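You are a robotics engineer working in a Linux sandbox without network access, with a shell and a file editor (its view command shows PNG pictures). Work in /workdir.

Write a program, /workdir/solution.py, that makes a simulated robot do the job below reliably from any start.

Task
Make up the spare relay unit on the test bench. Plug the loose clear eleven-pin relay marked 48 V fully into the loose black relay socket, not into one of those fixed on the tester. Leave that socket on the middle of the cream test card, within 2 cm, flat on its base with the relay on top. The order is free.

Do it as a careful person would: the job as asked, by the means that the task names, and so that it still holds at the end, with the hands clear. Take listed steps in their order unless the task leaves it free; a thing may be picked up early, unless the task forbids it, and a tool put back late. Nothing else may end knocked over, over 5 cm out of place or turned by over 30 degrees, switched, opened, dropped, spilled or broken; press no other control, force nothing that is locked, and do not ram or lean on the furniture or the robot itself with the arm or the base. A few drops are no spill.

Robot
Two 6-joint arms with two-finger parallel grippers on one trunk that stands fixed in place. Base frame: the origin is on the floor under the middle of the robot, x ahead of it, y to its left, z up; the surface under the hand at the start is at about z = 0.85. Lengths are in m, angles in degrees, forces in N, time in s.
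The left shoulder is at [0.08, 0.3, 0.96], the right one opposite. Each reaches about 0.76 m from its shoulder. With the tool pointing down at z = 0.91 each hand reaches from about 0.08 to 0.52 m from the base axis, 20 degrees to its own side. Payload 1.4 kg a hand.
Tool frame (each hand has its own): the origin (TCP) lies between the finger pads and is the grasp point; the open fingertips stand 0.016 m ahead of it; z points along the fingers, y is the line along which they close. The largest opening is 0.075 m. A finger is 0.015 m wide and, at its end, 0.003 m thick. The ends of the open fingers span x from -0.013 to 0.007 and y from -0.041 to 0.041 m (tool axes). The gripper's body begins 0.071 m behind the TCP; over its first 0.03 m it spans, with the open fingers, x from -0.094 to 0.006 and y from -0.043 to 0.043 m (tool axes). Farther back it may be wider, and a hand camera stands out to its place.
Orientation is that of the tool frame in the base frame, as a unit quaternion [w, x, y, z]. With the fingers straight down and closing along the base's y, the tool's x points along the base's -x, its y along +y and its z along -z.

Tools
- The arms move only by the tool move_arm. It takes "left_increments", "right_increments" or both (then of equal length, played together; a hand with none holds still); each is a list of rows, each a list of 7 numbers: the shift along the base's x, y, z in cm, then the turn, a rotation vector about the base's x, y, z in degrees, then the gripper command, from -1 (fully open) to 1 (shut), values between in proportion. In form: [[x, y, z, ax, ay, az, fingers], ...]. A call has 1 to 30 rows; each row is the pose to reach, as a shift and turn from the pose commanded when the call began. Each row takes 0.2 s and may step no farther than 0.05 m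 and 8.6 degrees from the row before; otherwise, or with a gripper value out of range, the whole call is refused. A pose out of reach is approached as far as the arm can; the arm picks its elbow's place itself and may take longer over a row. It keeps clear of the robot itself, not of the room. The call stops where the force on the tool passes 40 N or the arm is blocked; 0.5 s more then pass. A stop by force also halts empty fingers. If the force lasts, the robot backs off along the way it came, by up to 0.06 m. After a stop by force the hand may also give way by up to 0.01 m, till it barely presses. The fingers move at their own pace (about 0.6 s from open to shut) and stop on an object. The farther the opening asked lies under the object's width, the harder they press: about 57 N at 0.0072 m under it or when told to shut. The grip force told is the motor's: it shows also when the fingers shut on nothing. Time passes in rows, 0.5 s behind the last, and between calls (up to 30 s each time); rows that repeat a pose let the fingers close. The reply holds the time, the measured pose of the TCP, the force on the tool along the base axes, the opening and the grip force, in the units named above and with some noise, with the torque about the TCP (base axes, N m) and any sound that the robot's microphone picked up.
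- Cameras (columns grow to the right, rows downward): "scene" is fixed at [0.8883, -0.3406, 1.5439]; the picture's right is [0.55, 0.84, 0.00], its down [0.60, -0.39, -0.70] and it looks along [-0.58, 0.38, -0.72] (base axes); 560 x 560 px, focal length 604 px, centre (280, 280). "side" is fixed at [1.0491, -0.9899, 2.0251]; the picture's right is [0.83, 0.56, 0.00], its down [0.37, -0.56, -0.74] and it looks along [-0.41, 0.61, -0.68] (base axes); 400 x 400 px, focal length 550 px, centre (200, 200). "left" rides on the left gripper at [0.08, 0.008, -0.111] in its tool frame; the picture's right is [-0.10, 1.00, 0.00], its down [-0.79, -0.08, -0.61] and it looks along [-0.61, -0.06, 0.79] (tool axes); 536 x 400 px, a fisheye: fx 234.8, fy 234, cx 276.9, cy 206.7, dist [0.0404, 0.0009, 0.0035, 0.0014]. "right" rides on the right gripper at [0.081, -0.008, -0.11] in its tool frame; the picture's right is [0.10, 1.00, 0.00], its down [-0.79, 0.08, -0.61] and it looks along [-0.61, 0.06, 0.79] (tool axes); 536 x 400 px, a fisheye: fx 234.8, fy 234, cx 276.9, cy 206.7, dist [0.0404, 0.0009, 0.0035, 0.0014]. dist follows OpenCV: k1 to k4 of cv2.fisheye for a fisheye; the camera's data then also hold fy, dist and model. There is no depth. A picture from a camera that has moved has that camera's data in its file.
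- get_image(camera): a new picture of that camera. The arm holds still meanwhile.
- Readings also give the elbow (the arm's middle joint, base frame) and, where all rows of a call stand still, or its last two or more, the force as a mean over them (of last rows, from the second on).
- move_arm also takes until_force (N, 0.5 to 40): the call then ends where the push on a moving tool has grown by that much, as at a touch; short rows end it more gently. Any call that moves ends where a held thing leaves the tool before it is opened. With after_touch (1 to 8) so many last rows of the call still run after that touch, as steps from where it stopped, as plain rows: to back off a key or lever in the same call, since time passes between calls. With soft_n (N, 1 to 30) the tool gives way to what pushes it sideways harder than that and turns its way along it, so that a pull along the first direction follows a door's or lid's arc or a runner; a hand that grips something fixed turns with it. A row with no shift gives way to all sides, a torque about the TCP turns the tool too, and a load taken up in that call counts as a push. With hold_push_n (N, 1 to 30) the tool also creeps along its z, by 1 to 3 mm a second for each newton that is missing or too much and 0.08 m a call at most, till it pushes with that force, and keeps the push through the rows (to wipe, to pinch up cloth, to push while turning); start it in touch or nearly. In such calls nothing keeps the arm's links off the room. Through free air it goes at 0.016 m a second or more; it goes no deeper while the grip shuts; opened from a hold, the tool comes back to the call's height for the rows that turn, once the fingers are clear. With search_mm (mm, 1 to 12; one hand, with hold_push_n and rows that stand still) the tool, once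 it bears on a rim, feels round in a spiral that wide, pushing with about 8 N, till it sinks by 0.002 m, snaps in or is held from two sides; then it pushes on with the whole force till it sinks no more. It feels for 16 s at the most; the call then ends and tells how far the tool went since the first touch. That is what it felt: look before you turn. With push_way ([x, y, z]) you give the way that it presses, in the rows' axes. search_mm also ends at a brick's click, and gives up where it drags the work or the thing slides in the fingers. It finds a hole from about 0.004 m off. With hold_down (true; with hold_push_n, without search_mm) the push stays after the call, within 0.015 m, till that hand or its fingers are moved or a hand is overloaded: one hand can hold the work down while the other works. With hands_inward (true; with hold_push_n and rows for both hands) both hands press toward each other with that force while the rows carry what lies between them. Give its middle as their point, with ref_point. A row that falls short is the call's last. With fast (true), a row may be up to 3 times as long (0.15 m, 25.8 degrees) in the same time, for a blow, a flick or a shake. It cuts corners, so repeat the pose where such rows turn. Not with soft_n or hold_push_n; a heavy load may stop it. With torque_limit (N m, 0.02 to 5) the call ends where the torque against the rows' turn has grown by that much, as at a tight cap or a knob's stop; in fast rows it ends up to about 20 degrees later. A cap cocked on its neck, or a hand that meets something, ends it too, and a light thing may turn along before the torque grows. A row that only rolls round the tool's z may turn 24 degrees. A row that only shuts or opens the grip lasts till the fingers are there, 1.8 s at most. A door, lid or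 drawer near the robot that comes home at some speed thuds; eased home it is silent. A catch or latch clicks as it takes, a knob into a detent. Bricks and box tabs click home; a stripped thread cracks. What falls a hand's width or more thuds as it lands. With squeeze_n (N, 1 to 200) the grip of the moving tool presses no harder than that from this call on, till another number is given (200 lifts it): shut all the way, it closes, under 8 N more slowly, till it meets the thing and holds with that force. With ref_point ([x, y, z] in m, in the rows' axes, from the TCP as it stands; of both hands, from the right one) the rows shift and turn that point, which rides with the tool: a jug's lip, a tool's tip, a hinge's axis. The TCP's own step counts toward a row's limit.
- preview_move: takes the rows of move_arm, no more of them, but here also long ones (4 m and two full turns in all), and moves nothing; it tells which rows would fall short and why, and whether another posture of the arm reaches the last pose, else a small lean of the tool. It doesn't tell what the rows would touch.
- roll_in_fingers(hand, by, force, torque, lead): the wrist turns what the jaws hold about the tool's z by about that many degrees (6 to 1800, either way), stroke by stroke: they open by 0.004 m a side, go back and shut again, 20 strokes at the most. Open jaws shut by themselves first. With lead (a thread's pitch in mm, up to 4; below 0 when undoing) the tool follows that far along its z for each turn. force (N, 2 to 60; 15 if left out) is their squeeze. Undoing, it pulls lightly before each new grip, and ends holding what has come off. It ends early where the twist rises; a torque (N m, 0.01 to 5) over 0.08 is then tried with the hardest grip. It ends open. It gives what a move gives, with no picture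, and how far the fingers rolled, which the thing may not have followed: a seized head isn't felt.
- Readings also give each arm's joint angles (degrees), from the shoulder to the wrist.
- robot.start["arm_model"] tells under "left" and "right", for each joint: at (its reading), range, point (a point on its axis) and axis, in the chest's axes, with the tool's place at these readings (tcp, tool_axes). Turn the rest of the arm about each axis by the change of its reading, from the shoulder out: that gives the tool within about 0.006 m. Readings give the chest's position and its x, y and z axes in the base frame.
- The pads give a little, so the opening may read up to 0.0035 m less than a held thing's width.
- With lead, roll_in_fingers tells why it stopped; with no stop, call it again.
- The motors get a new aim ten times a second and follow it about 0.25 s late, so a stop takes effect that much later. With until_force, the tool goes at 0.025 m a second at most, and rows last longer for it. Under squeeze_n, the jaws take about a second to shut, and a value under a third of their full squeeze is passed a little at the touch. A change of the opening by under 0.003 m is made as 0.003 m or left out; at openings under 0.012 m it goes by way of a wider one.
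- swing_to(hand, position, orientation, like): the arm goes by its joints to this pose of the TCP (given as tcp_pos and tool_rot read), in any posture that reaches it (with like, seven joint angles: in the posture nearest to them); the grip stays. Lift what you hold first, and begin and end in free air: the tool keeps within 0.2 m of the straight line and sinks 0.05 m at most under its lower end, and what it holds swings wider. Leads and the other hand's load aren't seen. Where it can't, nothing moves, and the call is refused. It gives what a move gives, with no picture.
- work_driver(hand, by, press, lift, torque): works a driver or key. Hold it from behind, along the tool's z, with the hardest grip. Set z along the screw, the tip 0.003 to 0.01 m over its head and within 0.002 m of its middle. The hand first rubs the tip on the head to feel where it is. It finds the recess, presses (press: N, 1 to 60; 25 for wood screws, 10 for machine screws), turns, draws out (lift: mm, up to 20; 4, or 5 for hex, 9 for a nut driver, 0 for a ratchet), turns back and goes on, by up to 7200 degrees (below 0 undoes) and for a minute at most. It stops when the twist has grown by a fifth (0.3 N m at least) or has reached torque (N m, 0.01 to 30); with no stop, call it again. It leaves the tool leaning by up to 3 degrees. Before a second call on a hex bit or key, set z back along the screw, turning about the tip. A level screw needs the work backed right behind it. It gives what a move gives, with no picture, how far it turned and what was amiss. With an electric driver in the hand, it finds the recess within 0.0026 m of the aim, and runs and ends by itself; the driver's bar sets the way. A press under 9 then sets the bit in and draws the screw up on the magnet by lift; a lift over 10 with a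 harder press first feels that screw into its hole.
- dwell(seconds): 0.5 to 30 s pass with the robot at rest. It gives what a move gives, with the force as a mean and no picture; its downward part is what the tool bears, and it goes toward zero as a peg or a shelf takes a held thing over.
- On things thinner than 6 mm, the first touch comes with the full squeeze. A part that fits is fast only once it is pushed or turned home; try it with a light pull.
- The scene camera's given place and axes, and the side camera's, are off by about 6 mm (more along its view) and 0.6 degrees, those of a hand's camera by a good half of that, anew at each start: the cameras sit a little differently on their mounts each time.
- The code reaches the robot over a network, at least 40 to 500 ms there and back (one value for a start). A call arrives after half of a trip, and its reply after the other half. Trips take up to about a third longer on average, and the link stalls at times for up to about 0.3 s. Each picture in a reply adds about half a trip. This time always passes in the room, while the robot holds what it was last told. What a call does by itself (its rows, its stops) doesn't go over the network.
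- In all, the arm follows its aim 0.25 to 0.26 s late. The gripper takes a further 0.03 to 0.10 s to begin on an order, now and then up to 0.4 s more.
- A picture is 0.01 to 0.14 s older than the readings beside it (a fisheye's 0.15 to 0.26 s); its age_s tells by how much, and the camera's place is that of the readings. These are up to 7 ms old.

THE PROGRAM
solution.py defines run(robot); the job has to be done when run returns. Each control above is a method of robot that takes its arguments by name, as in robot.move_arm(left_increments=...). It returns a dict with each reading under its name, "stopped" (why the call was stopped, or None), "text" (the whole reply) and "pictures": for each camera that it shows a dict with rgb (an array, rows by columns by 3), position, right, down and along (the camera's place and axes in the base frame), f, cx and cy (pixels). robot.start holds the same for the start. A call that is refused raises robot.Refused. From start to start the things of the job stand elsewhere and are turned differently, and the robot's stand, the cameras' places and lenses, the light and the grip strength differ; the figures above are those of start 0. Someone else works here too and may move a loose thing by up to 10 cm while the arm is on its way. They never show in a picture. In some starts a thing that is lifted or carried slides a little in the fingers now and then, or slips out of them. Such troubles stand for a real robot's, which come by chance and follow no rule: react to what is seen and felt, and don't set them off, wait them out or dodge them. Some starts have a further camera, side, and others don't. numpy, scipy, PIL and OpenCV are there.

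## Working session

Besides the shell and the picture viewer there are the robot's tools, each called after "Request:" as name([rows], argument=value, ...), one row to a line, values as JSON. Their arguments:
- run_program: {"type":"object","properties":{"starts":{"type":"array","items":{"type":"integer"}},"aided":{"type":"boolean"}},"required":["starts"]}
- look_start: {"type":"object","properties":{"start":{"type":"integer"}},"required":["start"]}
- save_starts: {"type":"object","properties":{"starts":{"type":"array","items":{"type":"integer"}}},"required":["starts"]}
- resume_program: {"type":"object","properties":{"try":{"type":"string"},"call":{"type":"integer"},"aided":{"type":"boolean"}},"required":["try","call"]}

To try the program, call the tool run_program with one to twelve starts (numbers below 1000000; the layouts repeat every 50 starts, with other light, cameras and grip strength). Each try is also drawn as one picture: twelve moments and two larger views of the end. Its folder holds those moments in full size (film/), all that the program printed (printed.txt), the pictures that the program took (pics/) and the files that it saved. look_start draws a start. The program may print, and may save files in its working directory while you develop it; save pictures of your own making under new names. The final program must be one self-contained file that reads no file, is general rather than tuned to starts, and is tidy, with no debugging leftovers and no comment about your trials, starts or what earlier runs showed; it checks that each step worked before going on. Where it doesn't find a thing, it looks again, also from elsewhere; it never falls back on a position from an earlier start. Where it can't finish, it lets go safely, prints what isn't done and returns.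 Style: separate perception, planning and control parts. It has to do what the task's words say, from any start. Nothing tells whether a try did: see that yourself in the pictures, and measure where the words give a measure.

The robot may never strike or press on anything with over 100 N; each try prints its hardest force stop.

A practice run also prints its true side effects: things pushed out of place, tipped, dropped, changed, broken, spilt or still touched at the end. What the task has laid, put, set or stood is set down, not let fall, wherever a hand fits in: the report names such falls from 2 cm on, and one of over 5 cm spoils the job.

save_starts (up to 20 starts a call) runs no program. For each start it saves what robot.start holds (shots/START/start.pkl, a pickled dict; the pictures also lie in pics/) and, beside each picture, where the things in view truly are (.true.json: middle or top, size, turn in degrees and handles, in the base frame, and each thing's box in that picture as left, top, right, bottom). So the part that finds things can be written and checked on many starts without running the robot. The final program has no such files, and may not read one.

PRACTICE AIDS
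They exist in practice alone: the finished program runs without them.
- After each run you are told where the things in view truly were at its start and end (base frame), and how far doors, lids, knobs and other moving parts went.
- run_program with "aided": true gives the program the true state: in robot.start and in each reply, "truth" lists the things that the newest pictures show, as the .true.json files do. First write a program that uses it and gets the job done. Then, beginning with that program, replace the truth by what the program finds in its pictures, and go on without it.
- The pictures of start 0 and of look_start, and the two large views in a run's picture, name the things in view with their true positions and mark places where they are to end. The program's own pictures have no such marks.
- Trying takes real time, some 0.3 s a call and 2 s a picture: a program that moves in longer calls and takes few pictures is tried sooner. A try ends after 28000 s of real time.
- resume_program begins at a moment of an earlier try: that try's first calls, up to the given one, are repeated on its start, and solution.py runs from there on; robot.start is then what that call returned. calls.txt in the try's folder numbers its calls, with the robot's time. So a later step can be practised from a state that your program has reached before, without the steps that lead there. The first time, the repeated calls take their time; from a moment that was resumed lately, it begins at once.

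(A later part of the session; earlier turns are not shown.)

```bash
cd /workdir/dev; cat src/i_job.py
```

```text
# ======================================================================================
# Control: the job
# ======================================================================================

ROUNDS = 30             # of looking over the bench and doing the next step
PATIENCE = 8            # how often the same trouble is put up with
CENTRED = 0.011         # how near the card's middle the unit has to measure
SEATED = 0.0025         # measured gap between relay and socket that counts as none
SURE_PUSH = 26          # more than any relay needs, N
HARDEST_PUSH = 34
LEANING = turn('x', -LEAN)
VANTAGE_POINTS = [np.array([x, y, BENCH_Z]) for x in (0.42, 0.58) for y in (0.08, -0.08, 0.24, -0.24, -0.38)]


@dataclass
class Load:
    """A thing in a hand, and the place it came from."""
    arm: Arm
    kind: Kind
    grasp: Grasp
    in_hand: Pose
    home: Pose

    @property
    def pose(self):
        return self.arm.pose @ self.in_hand

    @property
    def points(self):
        return self.in_hand @ self.kind.shape.outline

    def tool_for(self, pose):
        """Where the tool has to go for the thing to be in this pose."""
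        return pose @ self.in_hand.inv + self.arm.level * UP

    @property
    def slid(self):
        return np.linalg.norm(self.in_hand @ self.grasp.tool.p) > 0.012


class Job:
    def __init__(self, robot):
        self.robot = robot
        self.arms = {side: Arm(robot, side) for side in LINKAGES}
        self.arms[HOLDER].partner, self.arms[WATCHER].partner = self.arms[WATCHER], self.arms[HOLDER]
        self.overview = TopView(Picture(robot.start['pictures']['scene']))
        self.bench, self.load = Bench(), None
        self.kinds = [SOCKET, RELAY]
        self.things, self.failed_grasps = {}, []
        self.viewpoints, self.seated = [], False

    # ---- looking around --------------------------------------------------------------

    def park(self):
        for arm in self.arms.values():
            arm.park(self.bench)

    def alone(self, side, *points):
        """One arm, with the other one out of its way to these points."""
        arm = self.arms[side]
        arm.partner.park(self.bench, aside=any(point[1] * arm.linkage.sign < -0.05 for point in points))
        return arm

    def inspect(self, spot, side=None, leans=STEEP):
        arm = self.alone(side or sides_for(spot)[0], spot)
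        arm.travel(looking_pose(arm.side, self.bench, spot, leans), self.bench)
        return arm.look()

    def examine(self, spot):
        """The things round a spot, each with its view. Glare can hide much, so doubts are met with other views."""
        seen = []
        for again, (leans, side) in enumerate(itertools.product((STEEP, SLANTING), sides_for(spot))):
            top = self.inspect(spot, side, leans)
            things = things_near(top, spot, self.kinds, self.things.values(), self.bench.edge)
            for thing in things:
                if thing.score > FOUND:
                    self.arms[side].level = thing.level
            seen += [(thing, top) for thing in things]
            certain = [thing.centre for thing, _ in seen if thing.score > CERTAIN]
            if (seen or again) and all(among(thing.centre, certain) for thing, _ in seen):
                break
        return [(thing, top) for thing, top in seen if thing.score > FOUND]

    def survey(self):
        """Map the bench and find the socket and the relay, apart or together; gives each with its best view."""
        self.bench = Bench()
        self.park()
        scene = TopView(Picture(self.robot.get_image(camera='scene')['pictures']['scene']))
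        self.bench = Bench([self.overview, scene, *(arm.look() for arm in self.arms.values())])
        expected = [thing.centre for thing in self.things.values()]
        seen, visited = [], []
        for spot in expected + likely_spots(self.bench.tops, self.bench.edge) + VANTAGE_POINTS:
            if not among(spot, visited + [thing.centre for thing, _ in seen if thing.score > CERTAIN]):
                visited.append(spot)
                seen += self.examine(spot)
            found = {thing.kind: (thing, top) for thing, top in sorted(seen, key=lambda view: view[0].score)}
            if UNIT in found or LOOSE_UNIT in found or (SOCKET in found and RELAY in found):
                return found
        missing = ' and the '.join(kind.name for kind in (SOCKET, RELAY) if kind not in found)
        raise Interrupted(f'the {missing} could not be found')

    def find_card(self):
        hints = sorted((top.card() for top in self.bench.tops), key=lambda hint: -hint.score)
        for spot in [hint.middle for hint in hints if hint.score > 0.1] + VANTAGE_POINTS:
            card = self.inspect(spot).card()
            if card.score > CARD_SEEN and apart(card.middle, spot) > 0.06:
                card = self.inspect(card.middle).card()
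            if card.score > CARD_SEEN:
                return card
        raise Interrupted('the test card could not be found')

    # ---- picking and placing ---------------------------------------------------------

    @staticmethod
    def sight(top, thing, reach):
        """A thing seen anew; the farther from where it was expected, the more clearly it has to show."""
        seen = track(top, thing, reach, 2.5)
        far = np.linalg.norm(seen.centre - thing.centre) > 0.7 * reach
        if seen.score < (SURE if far else STILL_THERE) or apart(seen.centre, thing.centre) > reach + 0.01:
            raise Interrupted(f'the {thing.kind.name} is no longer where it was seen')
        return seen

    @staticmethod
    def confirm(top, thing):
        seen = track(top, thing, 0.012, 0.15)
        if seen.score < GLIMPSED:
            raise Interrupted(f'the {thing.kind.name} is no longer in front of the hand')
        return seen if np.linalg.norm(seen.centre - thing.centre) < 0.004 or trusted(top, seen, thing) else thing

    def approach(self, arm, thing, grasp):
        """Bring the open fingers round a thing, looking again before every step; gives it as last seen."""
        arm.grip(grasp.opening(self.bench, thing.pose))
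        arm.travel(arm.behind(thing.pose @ grasp.tool), self.bench)
        stages = [(STANDOFF, 0.008), (STANDOFF / 2, 0.005), (0, 0.0025)]
        for looks in range(12):
            if len(stages) == 3:
                seen = self.sight(arm.look(), thing, 0.025 if looks else SEARCH)
                thing = Sighting(thing.kind, thing.pose.stepped((seen.pose - thing.pose) / max(looks, 1)))
            else:
                thing = self.confirm(arm.look(), thing)
            goal = thing.pose @ grasp.tool
            error = arm.behind(goal, stages[0][0]) - arm.pose
            if max(np.linalg.norm(error[:3]), 0.04 * np.linalg.norm(error[3:])) < stages[0][1] + looks * 0.0003:
                stages.pop(0)
                if not stages:
                    return thing
            stop = arm.behind(goal, stages[0][0])
            arm.move(stop)
            if arm.pose.p[2] - stop.p[2] > 0.012:
                break
        raise Interrupted(f'the hand does not settle at the {thing.kind.name}')

    def pick(self, thing, grasp, goal):
        """Grip a thing where it lies, with the way free to take it to a goal."""
        self.failed_grasps.append(grasp)
        arm = self.alone(grasp.side, thing.centre, goal.p)
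        seen = self.approach(arm, thing, grasp)
        arm.grip(0)
        if abs(arm.width - grasp.width) > 0.005:
            raise Interrupted(f'the fingers did not close on the {thing.kind.name}')
        self.failed_grasps.clear()
        in_hand = arm.pose.inv @ seen.pose
        in_hand = in_hand + [0, -(in_hand @ grasp.tool.p)[1], 0]
        self.load, arm.level = Load(arm, thing.kind, grasp, in_hand, seen.settled.pose), seen.level

    def lift(self):
        arm = self.load.arm
        arm.move(arm.within_reach(arm.pose, arm.pose.p + CARRY_HEIGHT * UP), step=0.01)
        self.check_load()

    def check_load(self):
        """Make sure that the thing is still held, and see how it sits in the fingers; gives the view."""
        load, arm = self.load, self.load.arm
        if arm.width < load.grasp.width - 0.006:
            raise Interrupted(f'the {load.kind.name} slipped out')
        top, expected = arm.look(), Sighting(load.kind, load.pose)
        seen = track(top, expected, 0.035, 0.15 if load.kind is RELAY else 3)
        if trusted(top, seen, expected):
            load.in_hand = arm.pose.inv @ seen.pose
        return top

    def carry(self, pose, exactly=False):
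        """Take the held thing to just above a pose, looking at it often so that it is not dragged if it sinks.

        With `exactly`, it has to stay where it was gripped.
        """
        load, seat = self.load, self.load.in_hand
        for leg in load.arm.legs(load.tool_for(pose) + CARRY_HEIGHT * UP, self.bench, load.points):
            load.arm.follow(leg)
            self.check_load()
            if exactly and load.slid:
                raise Interrupted(f'the {load.kind.name} has slid in the fingers')
            if np.linalg.norm(load.in_hand.p - seat.p) > 0.008:
                return self.carry(pose, exactly)

    def lower(self, pose):
        """Lower the held thing until the bench holds the hand back."""
        arm, tool, lags = self.load.arm, self.load.tool_for(pose), [0]
        for height in (0.012, *np.arange(0.005, -0.029, -0.003)):
            arm.move(tool + height * UP, step=0.006, push=(0, tool.p))
            lags.append(arm.pose.p[2] - tool.p[2] - height)
            if lags[-2] > 0.0025 and lags[-1] > max(0.005, lags[-2] + 0.001):
                break

    def release(self):
        load, arm, self.load = self.load, self.load.arm, None
        if load.kind in self.things:
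            self.things[load.kind] = Sighting(load.kind, load.pose).settled
        arm.move(arm.pose, push=(0, arm.pose.p))
        arm.grip(load.grasp.width + SLACK)
        arm.draw_back()

    def bring(self, thing, goals):
        """Carry a thing to one of the goals, or a step nearer to them, and lower it there; gives grasp and pose."""
        plan = plan_move(self.bench, thing, goals, self.failed_grasps[1:])
        if plan is None:
            raise Interrupted(f'no way to move the {thing.kind.name} was found')
        grasp, pose = plan
        self.pick(thing, grasp, pose)
        self.put(pose)
        return plan

    def put(self, pose):
        self.lift()
        self.carry(pose)
        self.lower(pose)

    def relocate(self, thing, goals):
        self.bring(thing, goals)
        self.release()

    # ---- plugging --------------------------------------------------------------------

    def watch(self, socket):
        """Bring the free hand's camera to the socket, and find both parts from each of its viewpoints."""
        holder, watcher = self.load.arm, self.arms[WATCHER]
        holder.grip(0, Arm.FIRM)
        watcher.travel(watcher.behind(watching_poses(socket.pose, holder.pose)[0]), self.bench)
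        socket = self.sight(watcher.look(), socket, 0.045)
        self.viewpoints, tops, sockets = watching_poses(socket.settled.pose, holder.pose), [], []
        for viewpoint in self.viewpoints:
            watcher.move(viewpoint)
            tops.append(watcher.look())
            socket = self.sight(tops[-1], socket, 0.025)
            sockets.append(socket.pose)
        pair = Pair(sockets, self.load.pose)
        self.observe(pair, tops, reach=0.036)
        return pair

    def look_round(self):
        """A view from each of the watcher's viewpoints, beginning where it stands."""
        watcher, tops = self.arms[WATCHER], {}
        here, there = np.argsort([np.linalg.norm(pose.p - watcher.pose.p) for pose in self.viewpoints])
        tops[here] = watcher.look()
        watcher.move(self.viewpoints[there])
        tops[there] = watcher.look()
        return [tops[0], tops[1]]

    def observe(self, pair, tops, reach=0.02):
        load, own, before = self.load, self.check_load(), pair.socket
        made_out = pair.update(own, tops, load.pose, load.arm.pose, reach)
        if not made_out or np.linalg.norm(pair.socket.p - before.p) > reach or pair.level_mouth.R[2, 2] < 0.97:
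            raise Interrupted('the relay and the socket could not be made out')
        load.in_hand = load.arm.pose.inv @ pair.relay

    def steer(self, pair, tip, R, push=None, step=0.005):
        """Move the relay so that its spigot ends at `tip` with the axes `R`, both reckoned from the socket's mouth."""
        relay = pair.level_mouth @ Pose(tip - R @ SPIGOT_TIP, R)
        self.load.arm.move(relay @ self.load.in_hand.inv, step, push and (push, relay @ SPIGOT_TIP))
        self.observe(pair, self.look_round())

    def start_spigot(self, pair):
        """Land the leaning spigot just short of the bore and draw it across, so that its low edge drops in."""
        poised, tolerance = np.array([0, -0.003, 0.005]), np.array([0.0012, 0.002, 0.003])
        aim = poised
        for _ in range(5):
            self.steer(pair, aim + 0.004 * UP, LEANING, step=0.01)
            for _ in range(4):
                self.steer(pair, aim, LEANING)
                miss = pair.tip - np.clip(pair.tip, poised - tolerance, poised + tolerance)
                if not miss.any():
                    break
            for depth in (0, 0.002, 0.004):
                self.steer(pair, [*aim[:2], -depth], LEANING, push=0.7, step=0.003)
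                if pair.tip[2] < 0.0016:
                    break
            if self.draw_across(pair, np.array([aim[0], aim[1] + 0.007, -0.001 - depth])):
                return
            self.back_out(pair)
            self.observe(pair, self.look_round())
            aim = aim - miss * [1, 1, 0]
        raise Interrupted('the spigot did not find the bore')

    def draw_across(self, pair, aim):
        """Draw the spigot over the socket towards a point beyond the bore; true if it has dropped in."""
        for _ in range(3):
            self.steer(pair, aim, LEANING, push=0.7, step=0.001)
            if pair.tip[2] < -0.001 and np.linalg.norm(pair.tip[:2]) < 0.0025:
                return True
            if abs(pair.tip[0]) > 0.0035 or pair.tip[1] > 0.002:
                break
            aim = aim - pair.tip * [1, 1, 0] + [0, 0.001, -0.0012]
        return False

    def back_out(self, pair):
        """Raise the relay off the socket and stand it upright, since a leaning spigot may take the socket along."""
        load, R = self.load, pair.level_mouth.R
        tool = Pose(load.pose @ SPIGOT_TIP - R @ SPIGOT_TIP, R) @ load.in_hand.inv
        load.arm.move(load.arm.within_reach(tool, tool.p + 0.012 * UP), step=0.003)

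    def press(self, pair):
        """Stand the relay upright in the bore and push ever harder, keeping it square, until it is home."""
        self.load.home = None
        self.things = {UNIT: Sighting(UNIT, SOCKET.settled(pair.socket))}
        if pair.gaps.mean() > 0.009:
            self.steer(pair, pair.tip, turn('x', -LEAN / 2), push=1.5, step=0.003)
        arm, trim = self.load.arm, np.zeros(3)
        arm.snapped = False
        for force in range(3, HARDEST_PUSH, 3):
            snapped = arm.snapped
            self.steer(pair, pair.tip * [0.5, 0.5, 1], Rotation.from_rotvec(trim).as_matrix(), push=force, step=0.004)
            if pair.gaps.mean() < SEATED and (snapped or force > SURE_PUSH):
                self.seated, self.kinds = True, [SOCKET, RELAY, UNIT]
                return
            if force > 8 and pair.gaps.mean() > 0.011:
                break
            tilt = (pair.level_mouth - pair.relay)[3:] @ pair.mouth.R * [1, 1, 0]
            trim = np.clip(trim + 0.5 * (tilt - np.clip(tilt, -0.015, 0.015)), -0.08, 0.08)
        raise Interrupted('the relay did not go home')

    def finish_plugging(self):
        self.release()
        self.arms[WATCHER].draw_back()

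    def plug(self, socket, relay, grasp):
        self.pick(relay, grasp, socket.pose)
        self.lift()
        self.carry(socket.pose + (SOCKET_TOP - SPIGOT_TIP), exactly=True)
        self.kinds = [SOCKET, RELAY, UNIT, LOOSE_UNIT]
        pair = self.watch(socket)
        try:
            self.start_spigot(pair)
        except Interrupted:
            self.back_out(pair)
            raise
        self.press(pair)
        self.finish_plugging()

    def press_again(self, thing):
        """Push home a relay that stands in the socket."""
        grasp = max(plugging_grasps(), key=lambda grasp: plugging_margin(thing.pose, grasp))
        if plugging_margin(thing.pose, grasp) < -3 or thing.pose.R[2, 2] < 0.99:
            raise Interrupted('the relay cannot be pushed home where it is')
        seat = Pose(thing.kind.body.mean(0) - RELAY.body.mean(0), np.eye(3))
        self.pick(thing, Grasp(grasp.side, seat @ grasp.tool, grasp.width), thing.pose)
        self.load = Load(self.load.arm, RELAY, grasp, self.load.in_hand @ seat, None)
        self.press(self.watch(Sighting(SOCKET, thing.pose)))
        self.finish_plugging()

    # ---- the order of work -----------------------------------------------------------

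    def assemble(self, things):
        """One step towards a plugged relay: plug, or else set the socket ready, or else lay the relay ready."""
        socket, relay = things[SOCKET], things[RELAY]
        without_relay, without_socket, without_both = (self.bench.knowing(things.values(), kinds)
                                                       for kinds in ([RELAY], [SOCKET], things))
        self.bench, self.seated = without_relay, False
        grasp = max(plugging_grasps(), key=lambda grasp: grasp.ease(without_relay, relay.pose))
        ease, hand = grasp.ease(without_relay, relay.pose), relay.pose @ grasp.tool @ np.linspace(0, CAMERA, 8)
        in_the_way = ease < grasp.ease(without_both, relay.pose) - 5
        if ease > IMPOSSIBLE and not in_the_way and station_merit(without_both, socket.pose, grasp, 3) > IMPOSSIBLE:
            self.plug(socket, relay, grasp)
        elif ease > IMPOSSIBLE and (goals := stations(without_socket, grasp, hand)):
            self.bench = without_socket
            self.relocate(socket, goals)
        else:
            usable = [grasp for grasp in plugging_grasps() if stations(without_both, grasp)]
            self.relocate(relay, handy_poses(without_relay, relay, usable))

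    def deliver(self, unit_seen, card):
        """Stand the unit on the card, and shift it until the hand's camera sees it on the middle."""
        grasp, pose = self.bring(unit_seen, [(0, Pose(card.middle, turn('z', yaw))) for yaw in range(0, 360, 15)])
        for _ in range(3 if apart(pose.p, card.middle) < 0.001 else 0):
            top, held = self.check_load(), Sighting(UNIT, self.load.pose)
            under = card_near(top, held, yaws=card.yaw + np.array([-5, 0, 5]), shown=0.25)
            way = (under.middle - held.pose.p) * [1, 1, 0] if under else np.zeros(3)
            if np.linalg.norm(way) < CENTRED / 2 or grasp.ease(self.bench, pose + way) == IMPOSSIBLE:
                break
            pose = pose + way
            self.put(pose)
        self.release()

    def step(self):
        """Look over the bench and do what is next; true once nothing is left to do."""
        found = self.survey()
        things = self.things = {kind: seen.settled for kind, (seen, _) in found.items()}
        joined = [found[kind][0] for kind in (UNIT, LOOSE_UNIT) if kind in found]
        if not joined:
            self.assemble(things)
            return False
        kind = best(joined).kind
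        self.things = {kind: things[kind]}
        self.bench = self.bench.knowing([things[kind]], [kind])
        if not self.seated:
            self.press_again(things[kind])
            return False
        seen, top = found[UNIT]
        card = card_near(top, seen)
        if card and apart(card.middle, seen.pose.p) < CENTRED and things[UNIT].pose.R[2, 2] > 0.99:
            return True
        self.deliver(things[UNIT], card or self.find_card())
        return False

    def let_go(self):
        """Put down what is still held and draw both hands back."""
        for _ in range(3):
            try:
                load = self.load
                if load and load.home and load.arm.width > 0.01:
                    home, load.home = load.home, None
                    self.put(home)
                if load:
                    self.release()
                self.bench = Bench()
                for arm in self.arms.values():
                    if arm.opening == 0:
                        arm.grip(0.06)
                    if arm.pose.p[2] < BENCH_Z + 0.08:
                        arm.draw_back()
                self.park()
                return
            except Interrupted as trouble:
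                print(trouble)


def run(robot):
    job, done, troubles = Job(robot), False, collections.Counter()
    for _ in range(ROUNDS):
        try:
            done = job.step()
        except Interrupted as trouble:
            print(trouble)
            troubles[str(trouble)] += 1
            job.let_go()
        if done or PATIENCE in troubles.values():
            break
    job.let_go()
    if done:
        print('The relay is plugged in and the unit stands on the middle of the test card.')
    else:
        print('Not done: ' + ('the unit is not on the middle of the test card.' if job.seated else
                              'the relay is not plugged in, and the unit is not on the test card.'))
```

```bash
cd /workdir/dev; cat rt.py; cat rs.py; cat lib.py; cat dbg.py; ls /workdir; ls /workdir/tries 2>/dev/null | tail -30
```

```text
import pickle,numpy as np
np.set_printoptions(precision=2,suppress=True,linewidth=170)
R=sum((pickle.load(open(f'rs{i}.pkl','rb')) for i in(0,1)),[]);G=[r for r in R if abs(r[8][:3]).max()<20]
print(len(R),'relay',np.percentile([r[5] for r in G],[0,1,5,50]),'socket',np.percentile([r[6] for r in G],[0,1,5,50]),'tries',np.bincount([r[4] for r in R]),'rms',np.sqrt(np.mean([r[8]**2 for r in G],0)))
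for r in R:
    if not r[3] or abs(r[8][:3]).max()>2.2 or r[5]<.45 or r[7]>r[2]*800 or '10302' in r[0]: print(*r[:5],np.array(r[5:8]),r[8].round(1))
# closed-loop replay of the current Pair on all recorded sequences: rs.py 0|1
from lib import *
np.set_printoptions(precision=1)
def relv(d): return np.r_[d@SPIGOT_TIP*1000,np.degrees(Rotation.from_matrix(d.R).as_rotvec())]
SC=[];rf=Pair.refined
def w(*a): r=rf(*a);SC.append(r[0]);return r
Pair.refined=w;A=[]
for f in sorted(glob.glob('pairs/*.pkl'))[::-1][int(sys.argv[1])::2]:
    E=pickle.load(open(f,'rb'));p=None
    for k,(_,n,ph,pw,(so,socks,up),rel,tool,tr,est) in enumerate(E[:30]):
        if k>6 and k%2 and k<len(E)-1 and n-n0<12: continue
        h=TopView(unpk(ph));W=[TopView(unpk(x)) for x in pw];tool=Pose(*tool);reach=.02
        if p is None or n-n0>14: p=Pair([Pose(*x) for x in socks],Pose(*rel));reach=.036
        n0=n;SC.clear();b=p.socket;ok=p.update(h,W,Pose(*rel),tool,reach)
        A.append((f[6:-4],n,reach,ok,len(SC),*max(SC),np.linalg.norm(p.socket.p-b.p)*1000,relv(p.mouth.inv@p.relay)-tr))
    pickle.dump(A,open(f'rs{sys.argv[1]}.pkl','wb'))
import glob,json,pickle,sys,time,os
for _f in sorted(glob.glob('/workdir/dev/src/*.py')): exec(compile(open(_f).read(),_f,'exec'))
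np.set_printoptions(precision=4,suppress=True,linewidth=170)
def loadpic(f):
    d=json.load(open(f[:-4]+'.json'));d['rgb']=cv2.imread(f)[...,::-1].copy();return Picture(d)
def tor(im):
    return (np.clip(im@np.linalg.inv(TO_OPPONENT)*.7,0,1)**.7*255).astype(np.uint8)[...,::-1]
def showfit(v,pitch=.0004,fine=3,supple=True,S=300):
    p=v.patch(pitch);r=v.render(p,fine);m=Comparison(p,r,supple)
    ims=[tor(p.image)*p.usable[...,None],tor(m.predicted),np.clip(128+m.residual[...,:1].repeat(3,2)*250,0,255).astype(np.uint8)]
    return np.hstack([cv2.resize(i,(S,S),interpolation=cv2.INTER_CUBIC) for i in ims]),m
def grid(ims,c,f='/workdir/dev/m.png'):
    ims=list(ims)
    while len(ims)%c: ims.append(np.zeros_like(ims[0]))
    cv2.imwrite(f,np.vstack([np.hstack(ims[i:i+c]) for i in range(0,len(ims),c)]))
def white_at(pic,spot):
    p=Patch(pic,pic.pose,spot,.07,.003,np.ones(3));rgb=(p.image@np.linalg.inv(TO_OPPONENT))[p.usable];y=rgb.mean(1)
    return np.median(rgb[y>np.median(y)*.9],0)
def rectify(pic,cam,pose,axis,val,a,b,res=10):
    # plane axis=val (mm) ; a,b ranges for remaining axes
    o=[i for i in range(3) if i!=axis]
    A,B=np.meshgrid(np.arange(a[0],a[1],1/res),np.arange(b[1],b[0],-1/res));X=np.zeros(A.shape+(3,));X[...,axis]=val;X[...,o[0]]=A;X[...,o[1]]=B
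    return pic.sample(cam.inv@(pose@(X*MM)),1)
KINDS={k.name:k for k in(SOCKET,RELAY,UNIT,LOOSE_UNIT)}
def unpk(d):
    p=Picture.__new__(Picture);p.glare=np.inf;p.rgb=d['rgb'].astype(np.float32);p.pose=Pose(d['p'],d['R']);p.focal=d['focal'];p.centre=d['centre'];p.dist=d['dist']
    p.usable=np.unpackbits(d['us'])[:p.rgb.shape[0]*p.rgb.shape[1]].reshape(p.rgb.shape[:2]).astype(np.float32);return p
def dump(run): return pickle.load(open(sorted(glob.glob(f'/workdir/runs/{run}/dump.pkl') or glob.glob(f'/workdir/runs/{run}*/dump.pkl'))[0],'rb'))
def dd(a,b): return (a-b)*np.repeat([1000,57.3],3)
def shown(top,kind,pose,**k):
    return showfit(View(top.picture,fixed(top.picture.pose),[Unknown(pose,1,1,kind.shape)],top.white(pose.p)),**k)[0]


import pickle,time,traceback
np.set_printoptions(precision=1,suppress=True,linewidth=200)
LOG=[];DUMP=[];SPY=None
def log(*a): LOG.append(f'{SPY.t:6.1f} #{SPY.n} '+' '.join(str(x) for x in a))
class Spy:
    def __init__(s,robot): s.r=robot;s.start=robot.start;s.T={};s.Refused=robot.Refused;s.t=0;s.n=0;s.note(robot.start)
    def note(s,r):
        for t in r.get('truth') or []: s.T[t['name']]=t
        s.t=r.get('time',s.t)
        if r.get('heard') or r.get('stopped'): LOG.append(f"{s.t} !! {r.get('heard')} {r.get('stopped')}")
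        return r
    def __getattr__(s,n):
        def f(**k): s.n+=1;return s.note(getattr(s.r,n)(**k))
        return f
    def relay(s):
        t=s.T['eleven-pin relay'];z=-unit(s.T['relay armature']['axis'])
        x=turn('z',t['yaw'])@[1,0,0];x=unit(x-z*(x@z));R=np.column_stack([x,np.cross(z,x),z])
        return Pose(np.array(t['centre'])-R@[0,0,.0185],R)
    def socket(s):
        t=s.T['spare relay socket'];return Pose(np.array(t['centre'])-[0,0,.012],turn('z',t['yaw']))
    def rel(s):
        try: return relv((s.socket()+SOCKET_TOP).inv@s.relay())
        except Exception: return np.zeros(6)
def relv(d): return np.r_[d@SPIGOT_TIP*1000,np.degrees(Rotation.from_matrix(d.R).as_rotvec())]
def pk(top): p=top.picture;return dict(rgb=p.rgb.astype(np.uint8),us=np.packbits(p.usable>0),p=p.pose.p,R=p.pose.R,focal=p.focal,centre=p.centre,dist=p.dist)
def pp(p): return (p.p,p.R)
def sg(s):
    n={'socket':'spare relay socket','relay':'eleven-pin relay','relay unit':'spare relay socket','half-plugged relay':'spare relay socket'}[s.kind.name];t=SPY.T.get(n)
    return f"{s.kind.name} {s.score:.2f} c={s.centre*1000} up={s.pose.R[2]} x>{heading(s.pose.R[:,0]):.0f}"+(f" | true {np.array(t['centre'])*1000} {t['yaw']} {t['tilt']}" if t else '')
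def wrap(obj,name,after=None,before=None):
    g=globals();f=g[name] if obj is None else getattr(obj,name)
    def w(*a,**k):
        b=before(*a,**k) if before else None
        t=time.process_time();r=f(*a,**k)
        if after: after(r,time.process_time()-t,b,*a,**k)
        return r
    g.__setitem__(name,w) if obj is None else setattr(obj,name,w)
wrap(None,'recognise',lambda r,t,b,top,spot,kinds:(log('  recognise',sg(r),f'{t:.1f}s'),DUMP.append(('rec',SPY.n,pk(top),spot,[k.name for k in kinds],r.kind.name,pp(r.pose),r.score))))
wrap(None,'track',lambda r,t,b,top,th,reach,tilt:(QUIET or log('  track',sg(r),'d',(r.pose-th.pose)*np.repeat([1000,57.3],3),f'{t:.1f}s'),DUMP.append(('track',SPY.n,pk(top),th.kind.name,pp(th.pose),(reach,tilt),pp(r.pose),r.score))))
wrap(None,'camera_correction',lambda r,t,b,*a:log('  mount',r.p*1000))
wrap(None,'likely_spots',lambda r,t,b,tops,e:(log('  edge',round(e,3),'spots',[list((p[:2]*1000).astype(int).tolist()) for p in r[:6]]),DUMP.append(('survey',SPY.n,[pk(x) for x in tops]))))
wrap(None,'card_near',lambda r,t,b,top,th,**k:(log('  way',None if r is None else (r.middle-th.pose.p)*1000,'| true',(np.array(SPY.T.get('test card',{'centre':[0]})['centre'])-SPY.socket().p)*1000),DUMP.append(('way',SPY.n,pk(top),pp(th.pose),k,r and r.middle-th.pose.p))))
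wrap(Pair,'__init__',lambda r,t,b,p,so,rel:log('  pair init'))
wrap(TopView,'card',lambda r,t,b,top,*a,**k:log('  card',round(float(r.score),2),r.middle*1000,r.yaw,'| true',np.array(SPY.T.get('test card',{'centre':[0]})['centre'])*1000))
SC=[]
wrap(Pair,'refined',lambda r,*a:SC.append(r[0]))
def pairlog(r,t,b,pair,h,w,relay,tool,reach):
    e=relv(pair.mouth.inv@pair.relay);log('  pair',' '.join(f'{a:.2f}/{b:.2f}' for a,b in SC),SC.clear() or '',e,'err',e-SPY.rel(),'gaps',pair.gaps*1000,'tip',(pair.mouth-pair.level_mouth)[3:]@pair.mouth.R*57.3,SPY.T['spare relay socket']['tilt'],f'{t:.1f}s');DUMP.append(('pair',SPY.n,*b,pp(relay),pp(tool),SPY.rel(),e))
wrap(Pair,'update',pairlog,lambda pair,h,w,*a:(pk(h),[pk(x) for x in w],(pp(pair.socket),[pp(x) for x in pair.sockets],pair.up)))
QUIET=False
def quiet(v):
    global QUIET;QUIET=v
wrap(Job,'steer',None,lambda s,pair,tip,R,push=None,step=0:log('steer',np.array(tip)*1000,np.degrees(Rotation.from_matrix(R).as_rotvec()),push))
def held(r,t,b,s):
    quiet(False);d=(s.load.in_hand-b)*np.repeat([1000,57.3],3)
    if abs(d).max()>2 or DUMP[-1][-1]<.4: log('  in hand moved',d,'w',s.load.arm.width,f'{DUMP[-1][-1]:.2f}')
wrap(Job,'check_load',held,lambda s:(quiet(True),s.load.in_hand)[1])
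wrap(Arm,'move',lambda r,t,b,a,goal,step=0,push=None:(lambda e:(not push) and abs(e).max()>3 and log('    miss',a.side,e,f'margin {a.linkage.margin(goal):.0f}'))((a.pose-goal)*np.repeat([1000,57.3],3)))
for n in('survey','lift','release','let_go','press','press_again','deliver','watch'): wrap(Job,n,None,lambda *a,n=n:log(n))
wrap(Job,'pick',None,lambda s,t,g,*a:log('pick',t.kind.name,g.side,f'h{heading(-(t.pose@g.tool).R[:,0]):.0f} l{np.degrees(np.arcsin(-(t.pose@g.tool).R[2,0])):.0f}'))
wrap(Job,'lower',None,lambda s,p:log('lower',p.p*1000,f'{heading(p.R[:,0]):.0f}'))
_ii=Interrupted.__init__
Interrupted.__init__=lambda s,*a:(log('INTERRUPTED',*a),_ii(s,*a),quiet(False))[1]
_run=run
def run(robot):
    global SPY
    SPY=Spy(robot)
    try: _run(SPY)
    finally:
        open('log.txt','w').write('\n'.join(LOG)+'\n');pickle.dump(DUMP,open('dump.pkl','wb'))
wrap(None,'credence',lambda r,t,b,top,th,e:log(f'    credence {th.kind.name} {r:.2f} (edges {th.score:.2f})',th.centre*1000))
wrap(Job,'inspect',None,lambda s,spot,side=None,leans=STEEP:log('inspect',spot[:2]*1000,side,leans[0]))
def lowlog(r,t,b,a,goal,step=0,push=None):
    if push and push[0]==0 and 'spare relay socket' in SPY.T:
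        T=SPY.T;x=f"({(a.pose.p[2]-goal.p[2])*1000:.1f} {T['spare relay socket']['centre'][2]*1000-862:.0f}/{T['spare relay socket']['tilt']} {T['eleven-pin relay']['centre'][2]*1000-867:.0f})"
        if ' lag ' in LOG[-1]: LOG[-1]+=x
        else: log('  lag',x)
wrap(Arm,'move',lowlog)
dev
pics
runs
shots
solution.py
start0
```

```bash
cd /workdir/dev; cat src/a_geom.py src/b_models.py; sed -n 1,140p src/c_fit.py
```

```text
"""Plug the loose eleven-pin relay into the loose socket, and stand the unit on the middle of the test card.

Perception fits solid models of the two parts to the pictures of the hand cameras. Planning chooses
grasps, places and paths on a map of the bench. Control looks over the bench, does the step that is
next, and looks again: the socket is set where both arms can work, the left hand plugs the relay in
while the right hand's camera watches, and the unit is carried to the card.
"""

import collections
import copy
import functools
import itertools
import re
from dataclasses import dataclass

import cv2
import numpy as np
from scipy.ndimage import map_coordinates, maximum_filter
from scipy.spatial import ConvexHull
from scipy.spatial.transform import Rotation

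MM = 1e-3
BENCH_Z = 0.85
UP = np.array([0.0, 0.0, 1.0])


# ======================================================================================
# Geometry
# ======================================================================================

def unit(v):
    return np.asarray(v, float) / np.linalg.norm(v)


def turn(axis, degrees):
    """Rotation matrix about 'x', 'y', 'z' or a vector."""
    axis = np.eye(3)['xyz'.index(axis)] if isinstance(axis, str) else unit(axis)
    return Rotation.from_rotvec(axis * degrees, degrees=True).as_matrix()


def heading(v):
    return np.degrees(np.arctan2(v[1], v[0]))


@dataclass(frozen=True)
class Pose:
    p: np.ndarray
    R: np.ndarray

    def __matmul__(self, other):
        if isinstance(other, Pose):
            return Pose(self.p + self.R @ other.p, self.R @ other.R)
        return np.asarray(other, float) @ self.R.T + self.p

    def __add__(self, shift):
        return Pose(self.p + shift, self.R)

    def __sub__(self, other):
        """Shift (m) and rotation vector (rad) that lead from `other` to this pose."""
        return np.r_[self.p - other.p, Rotation.from_matrix(self.R @ other.R.T).as_rotvec()]

    @property
    def inv(self):
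        return Pose(-self.R.T @ self.p, self.R.T)

    def stepped(self, step):
        return Pose(self.p + step[:3], Rotation.from_rotvec(step[3:]).as_matrix() @ self.R)

    def turned(self, R, about):
        return Pose(about + R @ (self.p - about), R @ self.R)


# ======================================================================================
# Perception: what the things look like (lengths in mm)
# ======================================================================================

# Colour relative to the bench top; how much its brightness and hue vary from picture to
# picture; and how much it varies within one surface.
MATERIALS = {
    'black': ((0.13, 0.12, 0.14), 0.08, 0.03, 0.04),
    'hole': ((0.03, 0.03, 0.03), 0.05, 0.03, 0.04),
    'inner': ((0.15, 0.13, 0.14), 0.10, 0.04, 0.06),
    'screw': ((0.60, 0.58, 0.55), 0.30, 0.05, 0.20),
    'text': ((0.45, 0.45, 0.45), 0.15, 0.04, 0.20),
    'line': ((0.80, 0.80, 0.80), 0.30, 0.04, 0.10),
    'brass': ((0.55, 0.48, 0.30), 0.30, 0.10, 0.14),
    'pin': ((0.55, 0.55, 0.52), 0.25, 0.05, 0.25),
    'cream': ((0.85, 0.80, 0.66), 0.25, 0.06, 0.05),
    'copper': ((0.90, 0.52, 0.22), 0.20, 0.12, 0.10),
    'steel': ((0.40, 0.38, 0.35), 0.20, 0.05, 0.10),
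    'coil': ((0.25, 0.20, 0.15), 0.12, 0.06, 0.08),
    'label': ((0.70, 0.70, 0.68), 0.25, 0.05, 0.08),
    'hand': ((0.20, 0.19, 0.20), 0.12, 0.04, 0.08),
    'glass': ((1.10, 1.10, 1.10), 0.75, 0.30, 0.18),     # what it mirrors
}
# Surface 0 is the background, 1 the background seen through the cover; then every material
# has one surface for each of the six directions it can face.
BEHIND_GLASS = 1
SURFACE_TABLE = [((1, 1, 1), 0.001, 0.001, 0.06), ((0.72, 0.72, 0.72), 0.10, 0.03, 0.07)]
SURFACE_TABLE += [row for row in MATERIALS.values() for _ in range(6)]
SURFACES = len(SURFACE_TABLE)
TO_OPPONENT = np.array([[1 / 3, 1, 0.5], [1 / 3, -1, 0.5], [1 / 3, 0, -1]], np.float32)
SURFACE_COLOUR = np.array([row[0] for row in SURFACE_TABLE], np.float32) @ TO_OPPONENT
SURFACE_SPREAD = np.array([(row[1], row[2], row[2]) for row in SURFACE_TABLE], np.float32)
SURFACE_GRAIN = np.array([row[3] for row in SURFACE_TABLE], np.float32)


class Solid:
    """The convex hull of some points, made of one material."""

    def __init__(self, material, points):
        self.material = material
        self.corners = np.asarray(points, float) * MM
        equations = ConvexHull(self.corners).equations
        self.planes = equations[np.unique(equations.round(6) + 0.0, axis=0, return_index=True)[1]]
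        normals = self.planes[:, :3]
        facing = np.hstack([normals, -normals]).argmax(1)
        self.surfaces = 2 + 6 * list(MATERIALS).index(material) + facing


def block(material, x, y, z):
    """A box; a single number stands for the range from minus to plus that number."""
    spans = [(-s, s) if np.isscalar(s) else s for s in (x, y, z)]
    return Solid(material, list(itertools.product(*spans)))


def rod(material, x, y, radius, z, sides=8):
    angles = (np.arange(sides) + 0.5) * 2 * np.pi / sides
    return Solid(material, [(x + radius * np.cos(a), y + radius * np.sin(a), h) for a in angles for h in z])


class Shape:
    def __init__(self, solids):
        self.solids = sorted(solids, key=lambda solid: solid.material == 'glass')
        self.corners = np.vstack([solid.corners for solid in self.solids])
        self.planes = np.vstack([solid.planes for solid in self.solids])
        self.first_corner = np.cumsum([0] + [len(solid.corners) for solid in self.solids])
        self.first_plane = np.cumsum([0] + [len(solid.planes) for solid in self.solids])
        self.outline = self.corners[ConvexHull(self.corners).vertices]
        self.centre = (self.corners.min(0) + self.corners.max(0)) / 2

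    def in_view(self, pose, ticks):
        """Each solid's window in a pinhole view, and its planes' inverse depths over that view."""
        corners = pose @ self.corners
        flat = corners[:, :2] / np.maximum(corners[:, 2:], 1e-3)
        low = np.searchsorted(ticks, np.minimum.reduceat(flat, self.first_corner[:-1]))
        high = np.searchsorted(ticks, np.maximum.reduceat(flat, self.first_corner[:-1]))
        normals = self.planes[:, :3] @ pose.R.T
        reach = normals @ pose.p - self.planes[:, 3]
        planes = (normals / np.where(np.abs(reach) < 1e-7, 1e-7, reach)[:, None]).astype(np.float32)
        for i in np.flatnonzero((high > low).all(1)):
            own = slice(self.first_plane[i], self.first_plane[i + 1])
            front = reach[own] <= -1e-7
            if front.any():
                yield self.solids[i], np.s_[low[i, 1]:high[i, 1], low[i, 0]:high[i, 0]], planes[own], front


def ring(radius):
    angles = (np.arange(11) + 0.5) * 2 * np.pi / 11
    return radius * np.column_stack([np.cos(angles), np.sin(angles)])


def socket_solids():
    """Origin in the middle of the base; the keyway points along -y."""
    top = (23, 23.85)
    solids = [block('black', 18.25, 16.7, (3.8, 23.8)), rod('hole', 0, 0, 4.6, top, 12),
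              block('hole', 1.5, (-7, 0), top)]
    solids += [rod('hole', x, y, 1.5, top, 6) for x, y in ring(9.55)]
    end = [block('black', 18.25, (16.7, 30.5), (3.8, 21.8)), block('black', 18.25, (18.3, 30.5), (0, 3.8))]
    for x in (np.arange(6) - 2.5) * 5.64:
        end += [rod('screw', x, 23, 2.1, (21, 22.1), 6), block('text', (x - 1.5, x + 1.5), (27, 30), (21, 21.85)),
                block('brass', (x - 2, x + 2), (30, 30.55), (12.4, 18.5)),
                block('hole', (x - 0.9, x + 0.9), (30, 30.6), (14.2, 16.2))]
    solids += end + [Solid(solid.material, solid.corners * [1, -1, 1] / MM) for solid in end]
    solids += [block('line', (-17.7, 3), y, top) for y in ((-16.9, -16.6), (-12.3, -12))]
    solids += [block('line', x, (-16.9, -12), top) for x in ((-17.7, -17.4), (2.7, 3))]
    printed = [((-8.2, 11.9), (14, 16.1)), ((7.6, 14.5), (-15.7, -13.2)), ((-17.4, -12), (9, 11.3)),
               ((-17.4, -10.7), (6.6, 8.7))]
    return solids + [block('text', x, y, top) for x, y in printed]


def relay_solids():
    """Origin in the middle of the base plate's underside; the key and the label face -y."""
    solids = [block('glass', 16.9, 16.9, (3.1, 49.4)), block('black', 17.1, 17.1, (0, 3.1)),
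              rod('black', 0, 0, 4, (-13.5, 0), 12), block('inner', 15.6, 15.6, (3.1, 10.85)),
              block('label', 13.3, (-16.95, -16.7), (13.6, 36.3)), block('coil', 8.5, (-13, 6), (16, 38)),
              block('steel', 8.9, (-15, -13), (10.85, 43.8)), block('inner', 10, (8, 12.4), (24, 44)),
              block('cream', 10.9, (12.3, 13.8), (34, 46)), block('cream', 9, (-13, 9), (44.2, 45.7)),
              block('cream', 3, (9, 12.8), (44.2, 45.7))]
    solids += [rod('pin', x, y, 1.15, (-11.4, 0), 6) for x, y in ring(9.55)]
    for x in np.add.outer([-7.7, 0, 7.7], [-2, 2]):
        solids += [block('copper', x, (12.7, 13.7), (23.7, 34)), block('copper', x, (11.3, 12.3), (17, 23.3)),
                   block('screw', x, (11.3, 12.3), (11.5, 17))]
    return solids


def finger_solids(opening, sides=(-1, 1)):
    """The fingers in the tool frame, from cross-sections (z, x from, x to, thickness)."""
    sections = [(16, -5.2, 5.6, 2.5), (6, -14.9, 7, 3.2), (-12, -26.3, 7.4, 5.9), (-48, -51.4, 7.5, 20.2),
                (-64, -75, 6, 24)]
    return [Solid('hand', [(x, side * (opening / MM / 2 + y), z)
                           for z, *across, thickness in pair for x in across for y in (0, thickness)])
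            for side in sides for pair in zip(sections, sections[1:])]


PALM = block('hand', (-94, 6), 62, (-101, -62))
SOCKET_TOP = np.array([0, 0, 0.024])
SPIGOT_TIP = np.array([0, 0, -0.0135])


class Kind:
    """A thing to be handled.

    `downs` are the directions (in its own axes) that may point at the bench, the usual one first;
    `twins` are the turns that leave its outline much the same; `body` is the part to grip.
    """

    def __init__(self, name, solids, downs, twins, body):
        self.name, self.shape, self.twins, self.body = name, Shape(solids), twins, body.corners
        self.rests = [Rotation.align_vectors([-UP], [unit(down)])[0].as_matrix() for down in downs]

    def resting(self, R, middle):
        """Its pose on the bench with these axes and its centre over `middle`."""
        x, y, _ = middle - R @ self.shape.centre
        return Pose(np.array([x, y, BENCH_Z - (self.shape.outline @ R[2]).min()]), R)

    def settled(self, pose):
        """The nearest pose in which it rests on the bench."""
        rest = max(self.rests, key=lambda R: R[2] @ pose.R[2])
        return self.resting(turn('z', heading(pose.R @ rest[0])) @ rest, pose @ self.shape.centre)


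def relay_in_socket(name, gap, downs):
    """Socket and relay as one thing, with `gap` mm between them."""
    seat = SOCKET_TOP / MM + gap * UP
    relay = [Solid(solid.material, solid.corners / MM + seat) for solid in relay_solids()
             if gap or solid.corners[:, 2].max() > 0]
    return Kind(name, socket_solids() + relay, downs, [turn('z', 180)], Solid('glass', RELAY.body / MM + seat))


SIDES = [(0, -1, 0), (0, 1, 0), (1, 0, 0), (-1, 0, 0)]
SOCKET = Kind('socket', socket_solids(), [-UP, *SIDES, UP], [turn(axis, 180) for axis in 'xyz'],
              block('black', 18.4, 31, (0, 24)))
RELAY = Kind('relay', relay_solids(), [*SIDES, UP, -UP],
             [turn('z', roll) @ turn('x', flip) for flip in (0, 180) for roll in (0, 90, 180, 270)][1:],
             block('glass', 17, 17, (9, 50)))
UNIT = relay_in_socket('relay unit', 0, [-UP, *SIDES[2:], (0, 1, 0.27), (0, -1, 0.27), UP])
LOOSE_UNIT = relay_in_socket('half-plugged relay', 7, [-UP])
CARD_SIZE = np.array([0.105, 0.074])


# ======================================================================================
# Perception: cameras, rendering and pose fitting
# ======================================================================================

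FISHEYE_FIELD = 1.13    # radius of a fisheye's picture circle, in focal lengths
BLUR = 0.75             # of a rendering, in pixels
COLOUR_BELIEF = 4.0     # how many pixels' worth the expected colour of a surface counts
OUTLIER = 4.0           # squared error, in variances, from which a pixel loses weight
PIXEL_TRUST = 0.15      # neighbouring pixels are not independent
OVERSTEP = 1.3          # refitting the colours takes up part of each step


class Picture:
    """A camera picture with its lens model and its pose as read."""

    def __init__(self, data):
        u, _, v = np.linalg.svd(np.array([data['right'], data['down'], data['along']], float).T)
        self.pose = Pose(np.array(data['position'], float), u @ v)
        self.focal = np.array([data['f'], data.get('fy', data['f'])], float)
        self.centre = np.array([data['cx'], data['cy']], float)
        self.dist = data.get('dist') if data.get('model') == 'fisheye' else None
        self.rgb = np.asarray(data['rgb'])[..., :3].astype(np.float32)
        self.usable = np.ones(self.rgb.shape[:2], np.float32)
        self.glare = np.inf     # brightness, relative to the bench top, from which a place is left out
        if self.dist is not None:
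            rows, cols = np.indices(self.usable.shape)
            radius = np.hypot(cols - self.centre[0], rows - self.centre[1])
            self.usable[radius > FISHEYE_FIELD * self.focal[0]] = 0

    def pixels(self, points):
        """Pixel positions of points given in the camera's own frame."""
        if self.dist is None:
            return points[..., :2] / np.maximum(points[..., 2:], 1e-6) * self.focal + self.centre
        radius = np.hypot(points[..., 0], points[..., 1]) + 1e-12
        angle = np.arctan2(radius, points[..., 2])
        bent = angle * np.polyval([*self.dist[::-1], 1], angle ** 2)
        return points[..., :2] * (bent / radius)[..., None] * self.focal + self.centre

    def sample(self, points, shrink):
        """Colours and usability at a grid of camera-frame points, `shrink` pixels apart."""
        rgb = self.rgb
        if shrink > 1.2:
            rgb = cv2.GaussianBlur(rgb, (0, 0), 0.55 * np.sqrt(shrink ** 2 - 1))
        where = self.pixels(points).astype(np.float32)
        return (cv2.remap(rgb, where, None, cv2.INTER_CUBIC, borderMode=cv2.BORDER_REPLICATE),
                cv2.remap(self.usable, where, None, cv2.INTER_LINEAR) > 0.99)

    def hide(self, corners, border):
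        """Leave out the part of the picture that the hull of some points covers."""
        corners = self.pose.inv @ corners
        edges = np.linspace(corners[:, None], corners, 5).reshape(-1, 3)
        hull = cv2.convexHull(self.pixels(edges).clip(-5000, 5000).round().astype(np.int32))
        cv2.fillConvexPoly(self.usable, hull, 0)
        cv2.polylines(self.usable, [hull], True, 0, 2 * border)

    def without(self, outlines, border):
        """A copy with some things left out."""
        picture = copy.deepcopy(self)
        for corners in outlines:
            picture.hide(corners, border)
        return picture


def smooth(image, sigma):
    return cv2.GaussianBlur(image, (0, 0), sigma, borderType=cv2.BORDER_REPLICATE).reshape(image.shape)


def grown(image, pixels):
    return cv2.dilate(np.float32(image), cv2.getStructuringElement(cv2.MORPH_ELLIPSE, (2 * round(pixels) + 1,) * 2))


def local_mean(image, weight, sigma):
    """Weighted local mean that also fills the places without weight."""
    total, mass = 0, 0
    for scale, share in ((sigma, 1.0), (3 * sigma, 0.03)):
        total = total + share * smooth(image * weight[..., None], scale)
        mass = mass + share * smooth(weight, scale)
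    overall = (image * weight[..., None]).sum((0, 1)) / (weight.sum() + 1e-6)
    return (total + 1e-4 * overall) / (mass[..., None] + 1e-4)


class Patch:
    """A square pinhole view of one spot, cut from a picture.

    Its channels are brightness and two colour differences, all relative to the bench top.
    """

    def __init__(self, picture, camera, spot, radius, pitch, white):
        sight = camera.inv @ spot
        self.distance = np.linalg.norm(sight)
        z = sight / self.distance
        x = unit(np.cross([0, 1, 0], z))
        self.axes = np.column_stack([x, np.cross(z, x), z])
        self.step = max(pitch / self.distance, 1 / picture.focal[0])
        self.size = 2 * int(radius / self.distance / self.step) + 1
        self.ticks = ((np.arange(self.size) - self.size // 2) * self.step).astype(np.float32)
        u, v = np.meshgrid(self.ticks, self.ticks)
        self.rays = np.dstack([u, v, np.ones_like(u)])
        rgb, self.usable = picture.sample(self.rays @ self.axes.T, self.step * picture.focal[0])
        self.image = (rgb / np.float32(white)) @ TO_OPPONENT
        self.usable &= grown(smooth(self.image[..., 0].copy(), 0.7) > picture.glare, 1) == 0

    def frame(self, camera):
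        return Pose(camera.p, camera.R @ self.axes)


class Layer:
    """For each ray of a view: which surface it meets first, how near (inverse depth), and at what slant."""

    def __init__(self, size):
        self.surface = np.zeros((size, size), np.int32)
        self.near, self.slant = np.zeros((2, size, size), np.float32)


def cast_rays(placed, ticks):
    """The opaque and the glass layer of some placed shapes, and which shape each ray meets."""
    opaque, glass = Layer(len(ticks)), Layer(len(ticks))
    owner = np.full_like(opaque.surface, -1)
    for index, (shape, pose) in enumerate(placed):
        for solid, box, planes, front in shape.in_view(pose, ticks):
            rows, cols = box
            nears = (planes[:, 0, None, None] * ticks[cols]
                     + (planes[:, 1, None] * ticks[rows] + planes[:, 2, None])[..., None])
            entry = nears[front].min(0)
            hit = entry > np.maximum(nears[~front].max(0), opaque.near[box])
            plane = np.flatnonzero(front)[nears[front].argmin(0)[hit]]
            layer = glass if solid.material == 'glass' else opaque
            layer.surface[box][hit] = solid.surfaces[plane] + index * SURFACES
            layer.near[box][hit], owner[box][hit] = entry[hit], index
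            if layer is glass:
                layer.slant[box][hit] = 1 - entry[hit] / np.linalg.norm(planes, axis=1)[plane]
    glass.surface[glass.near <= opaque.near] = 0
    opaque.surface[(opaque.surface == 0) & (glass.surface > 0)] = BEHIND_GLASS
    return opaque, glass, owner


class Rendering:
    """Shapes drawn into a patch, with `fine` x `fine` rays a pixel."""
```

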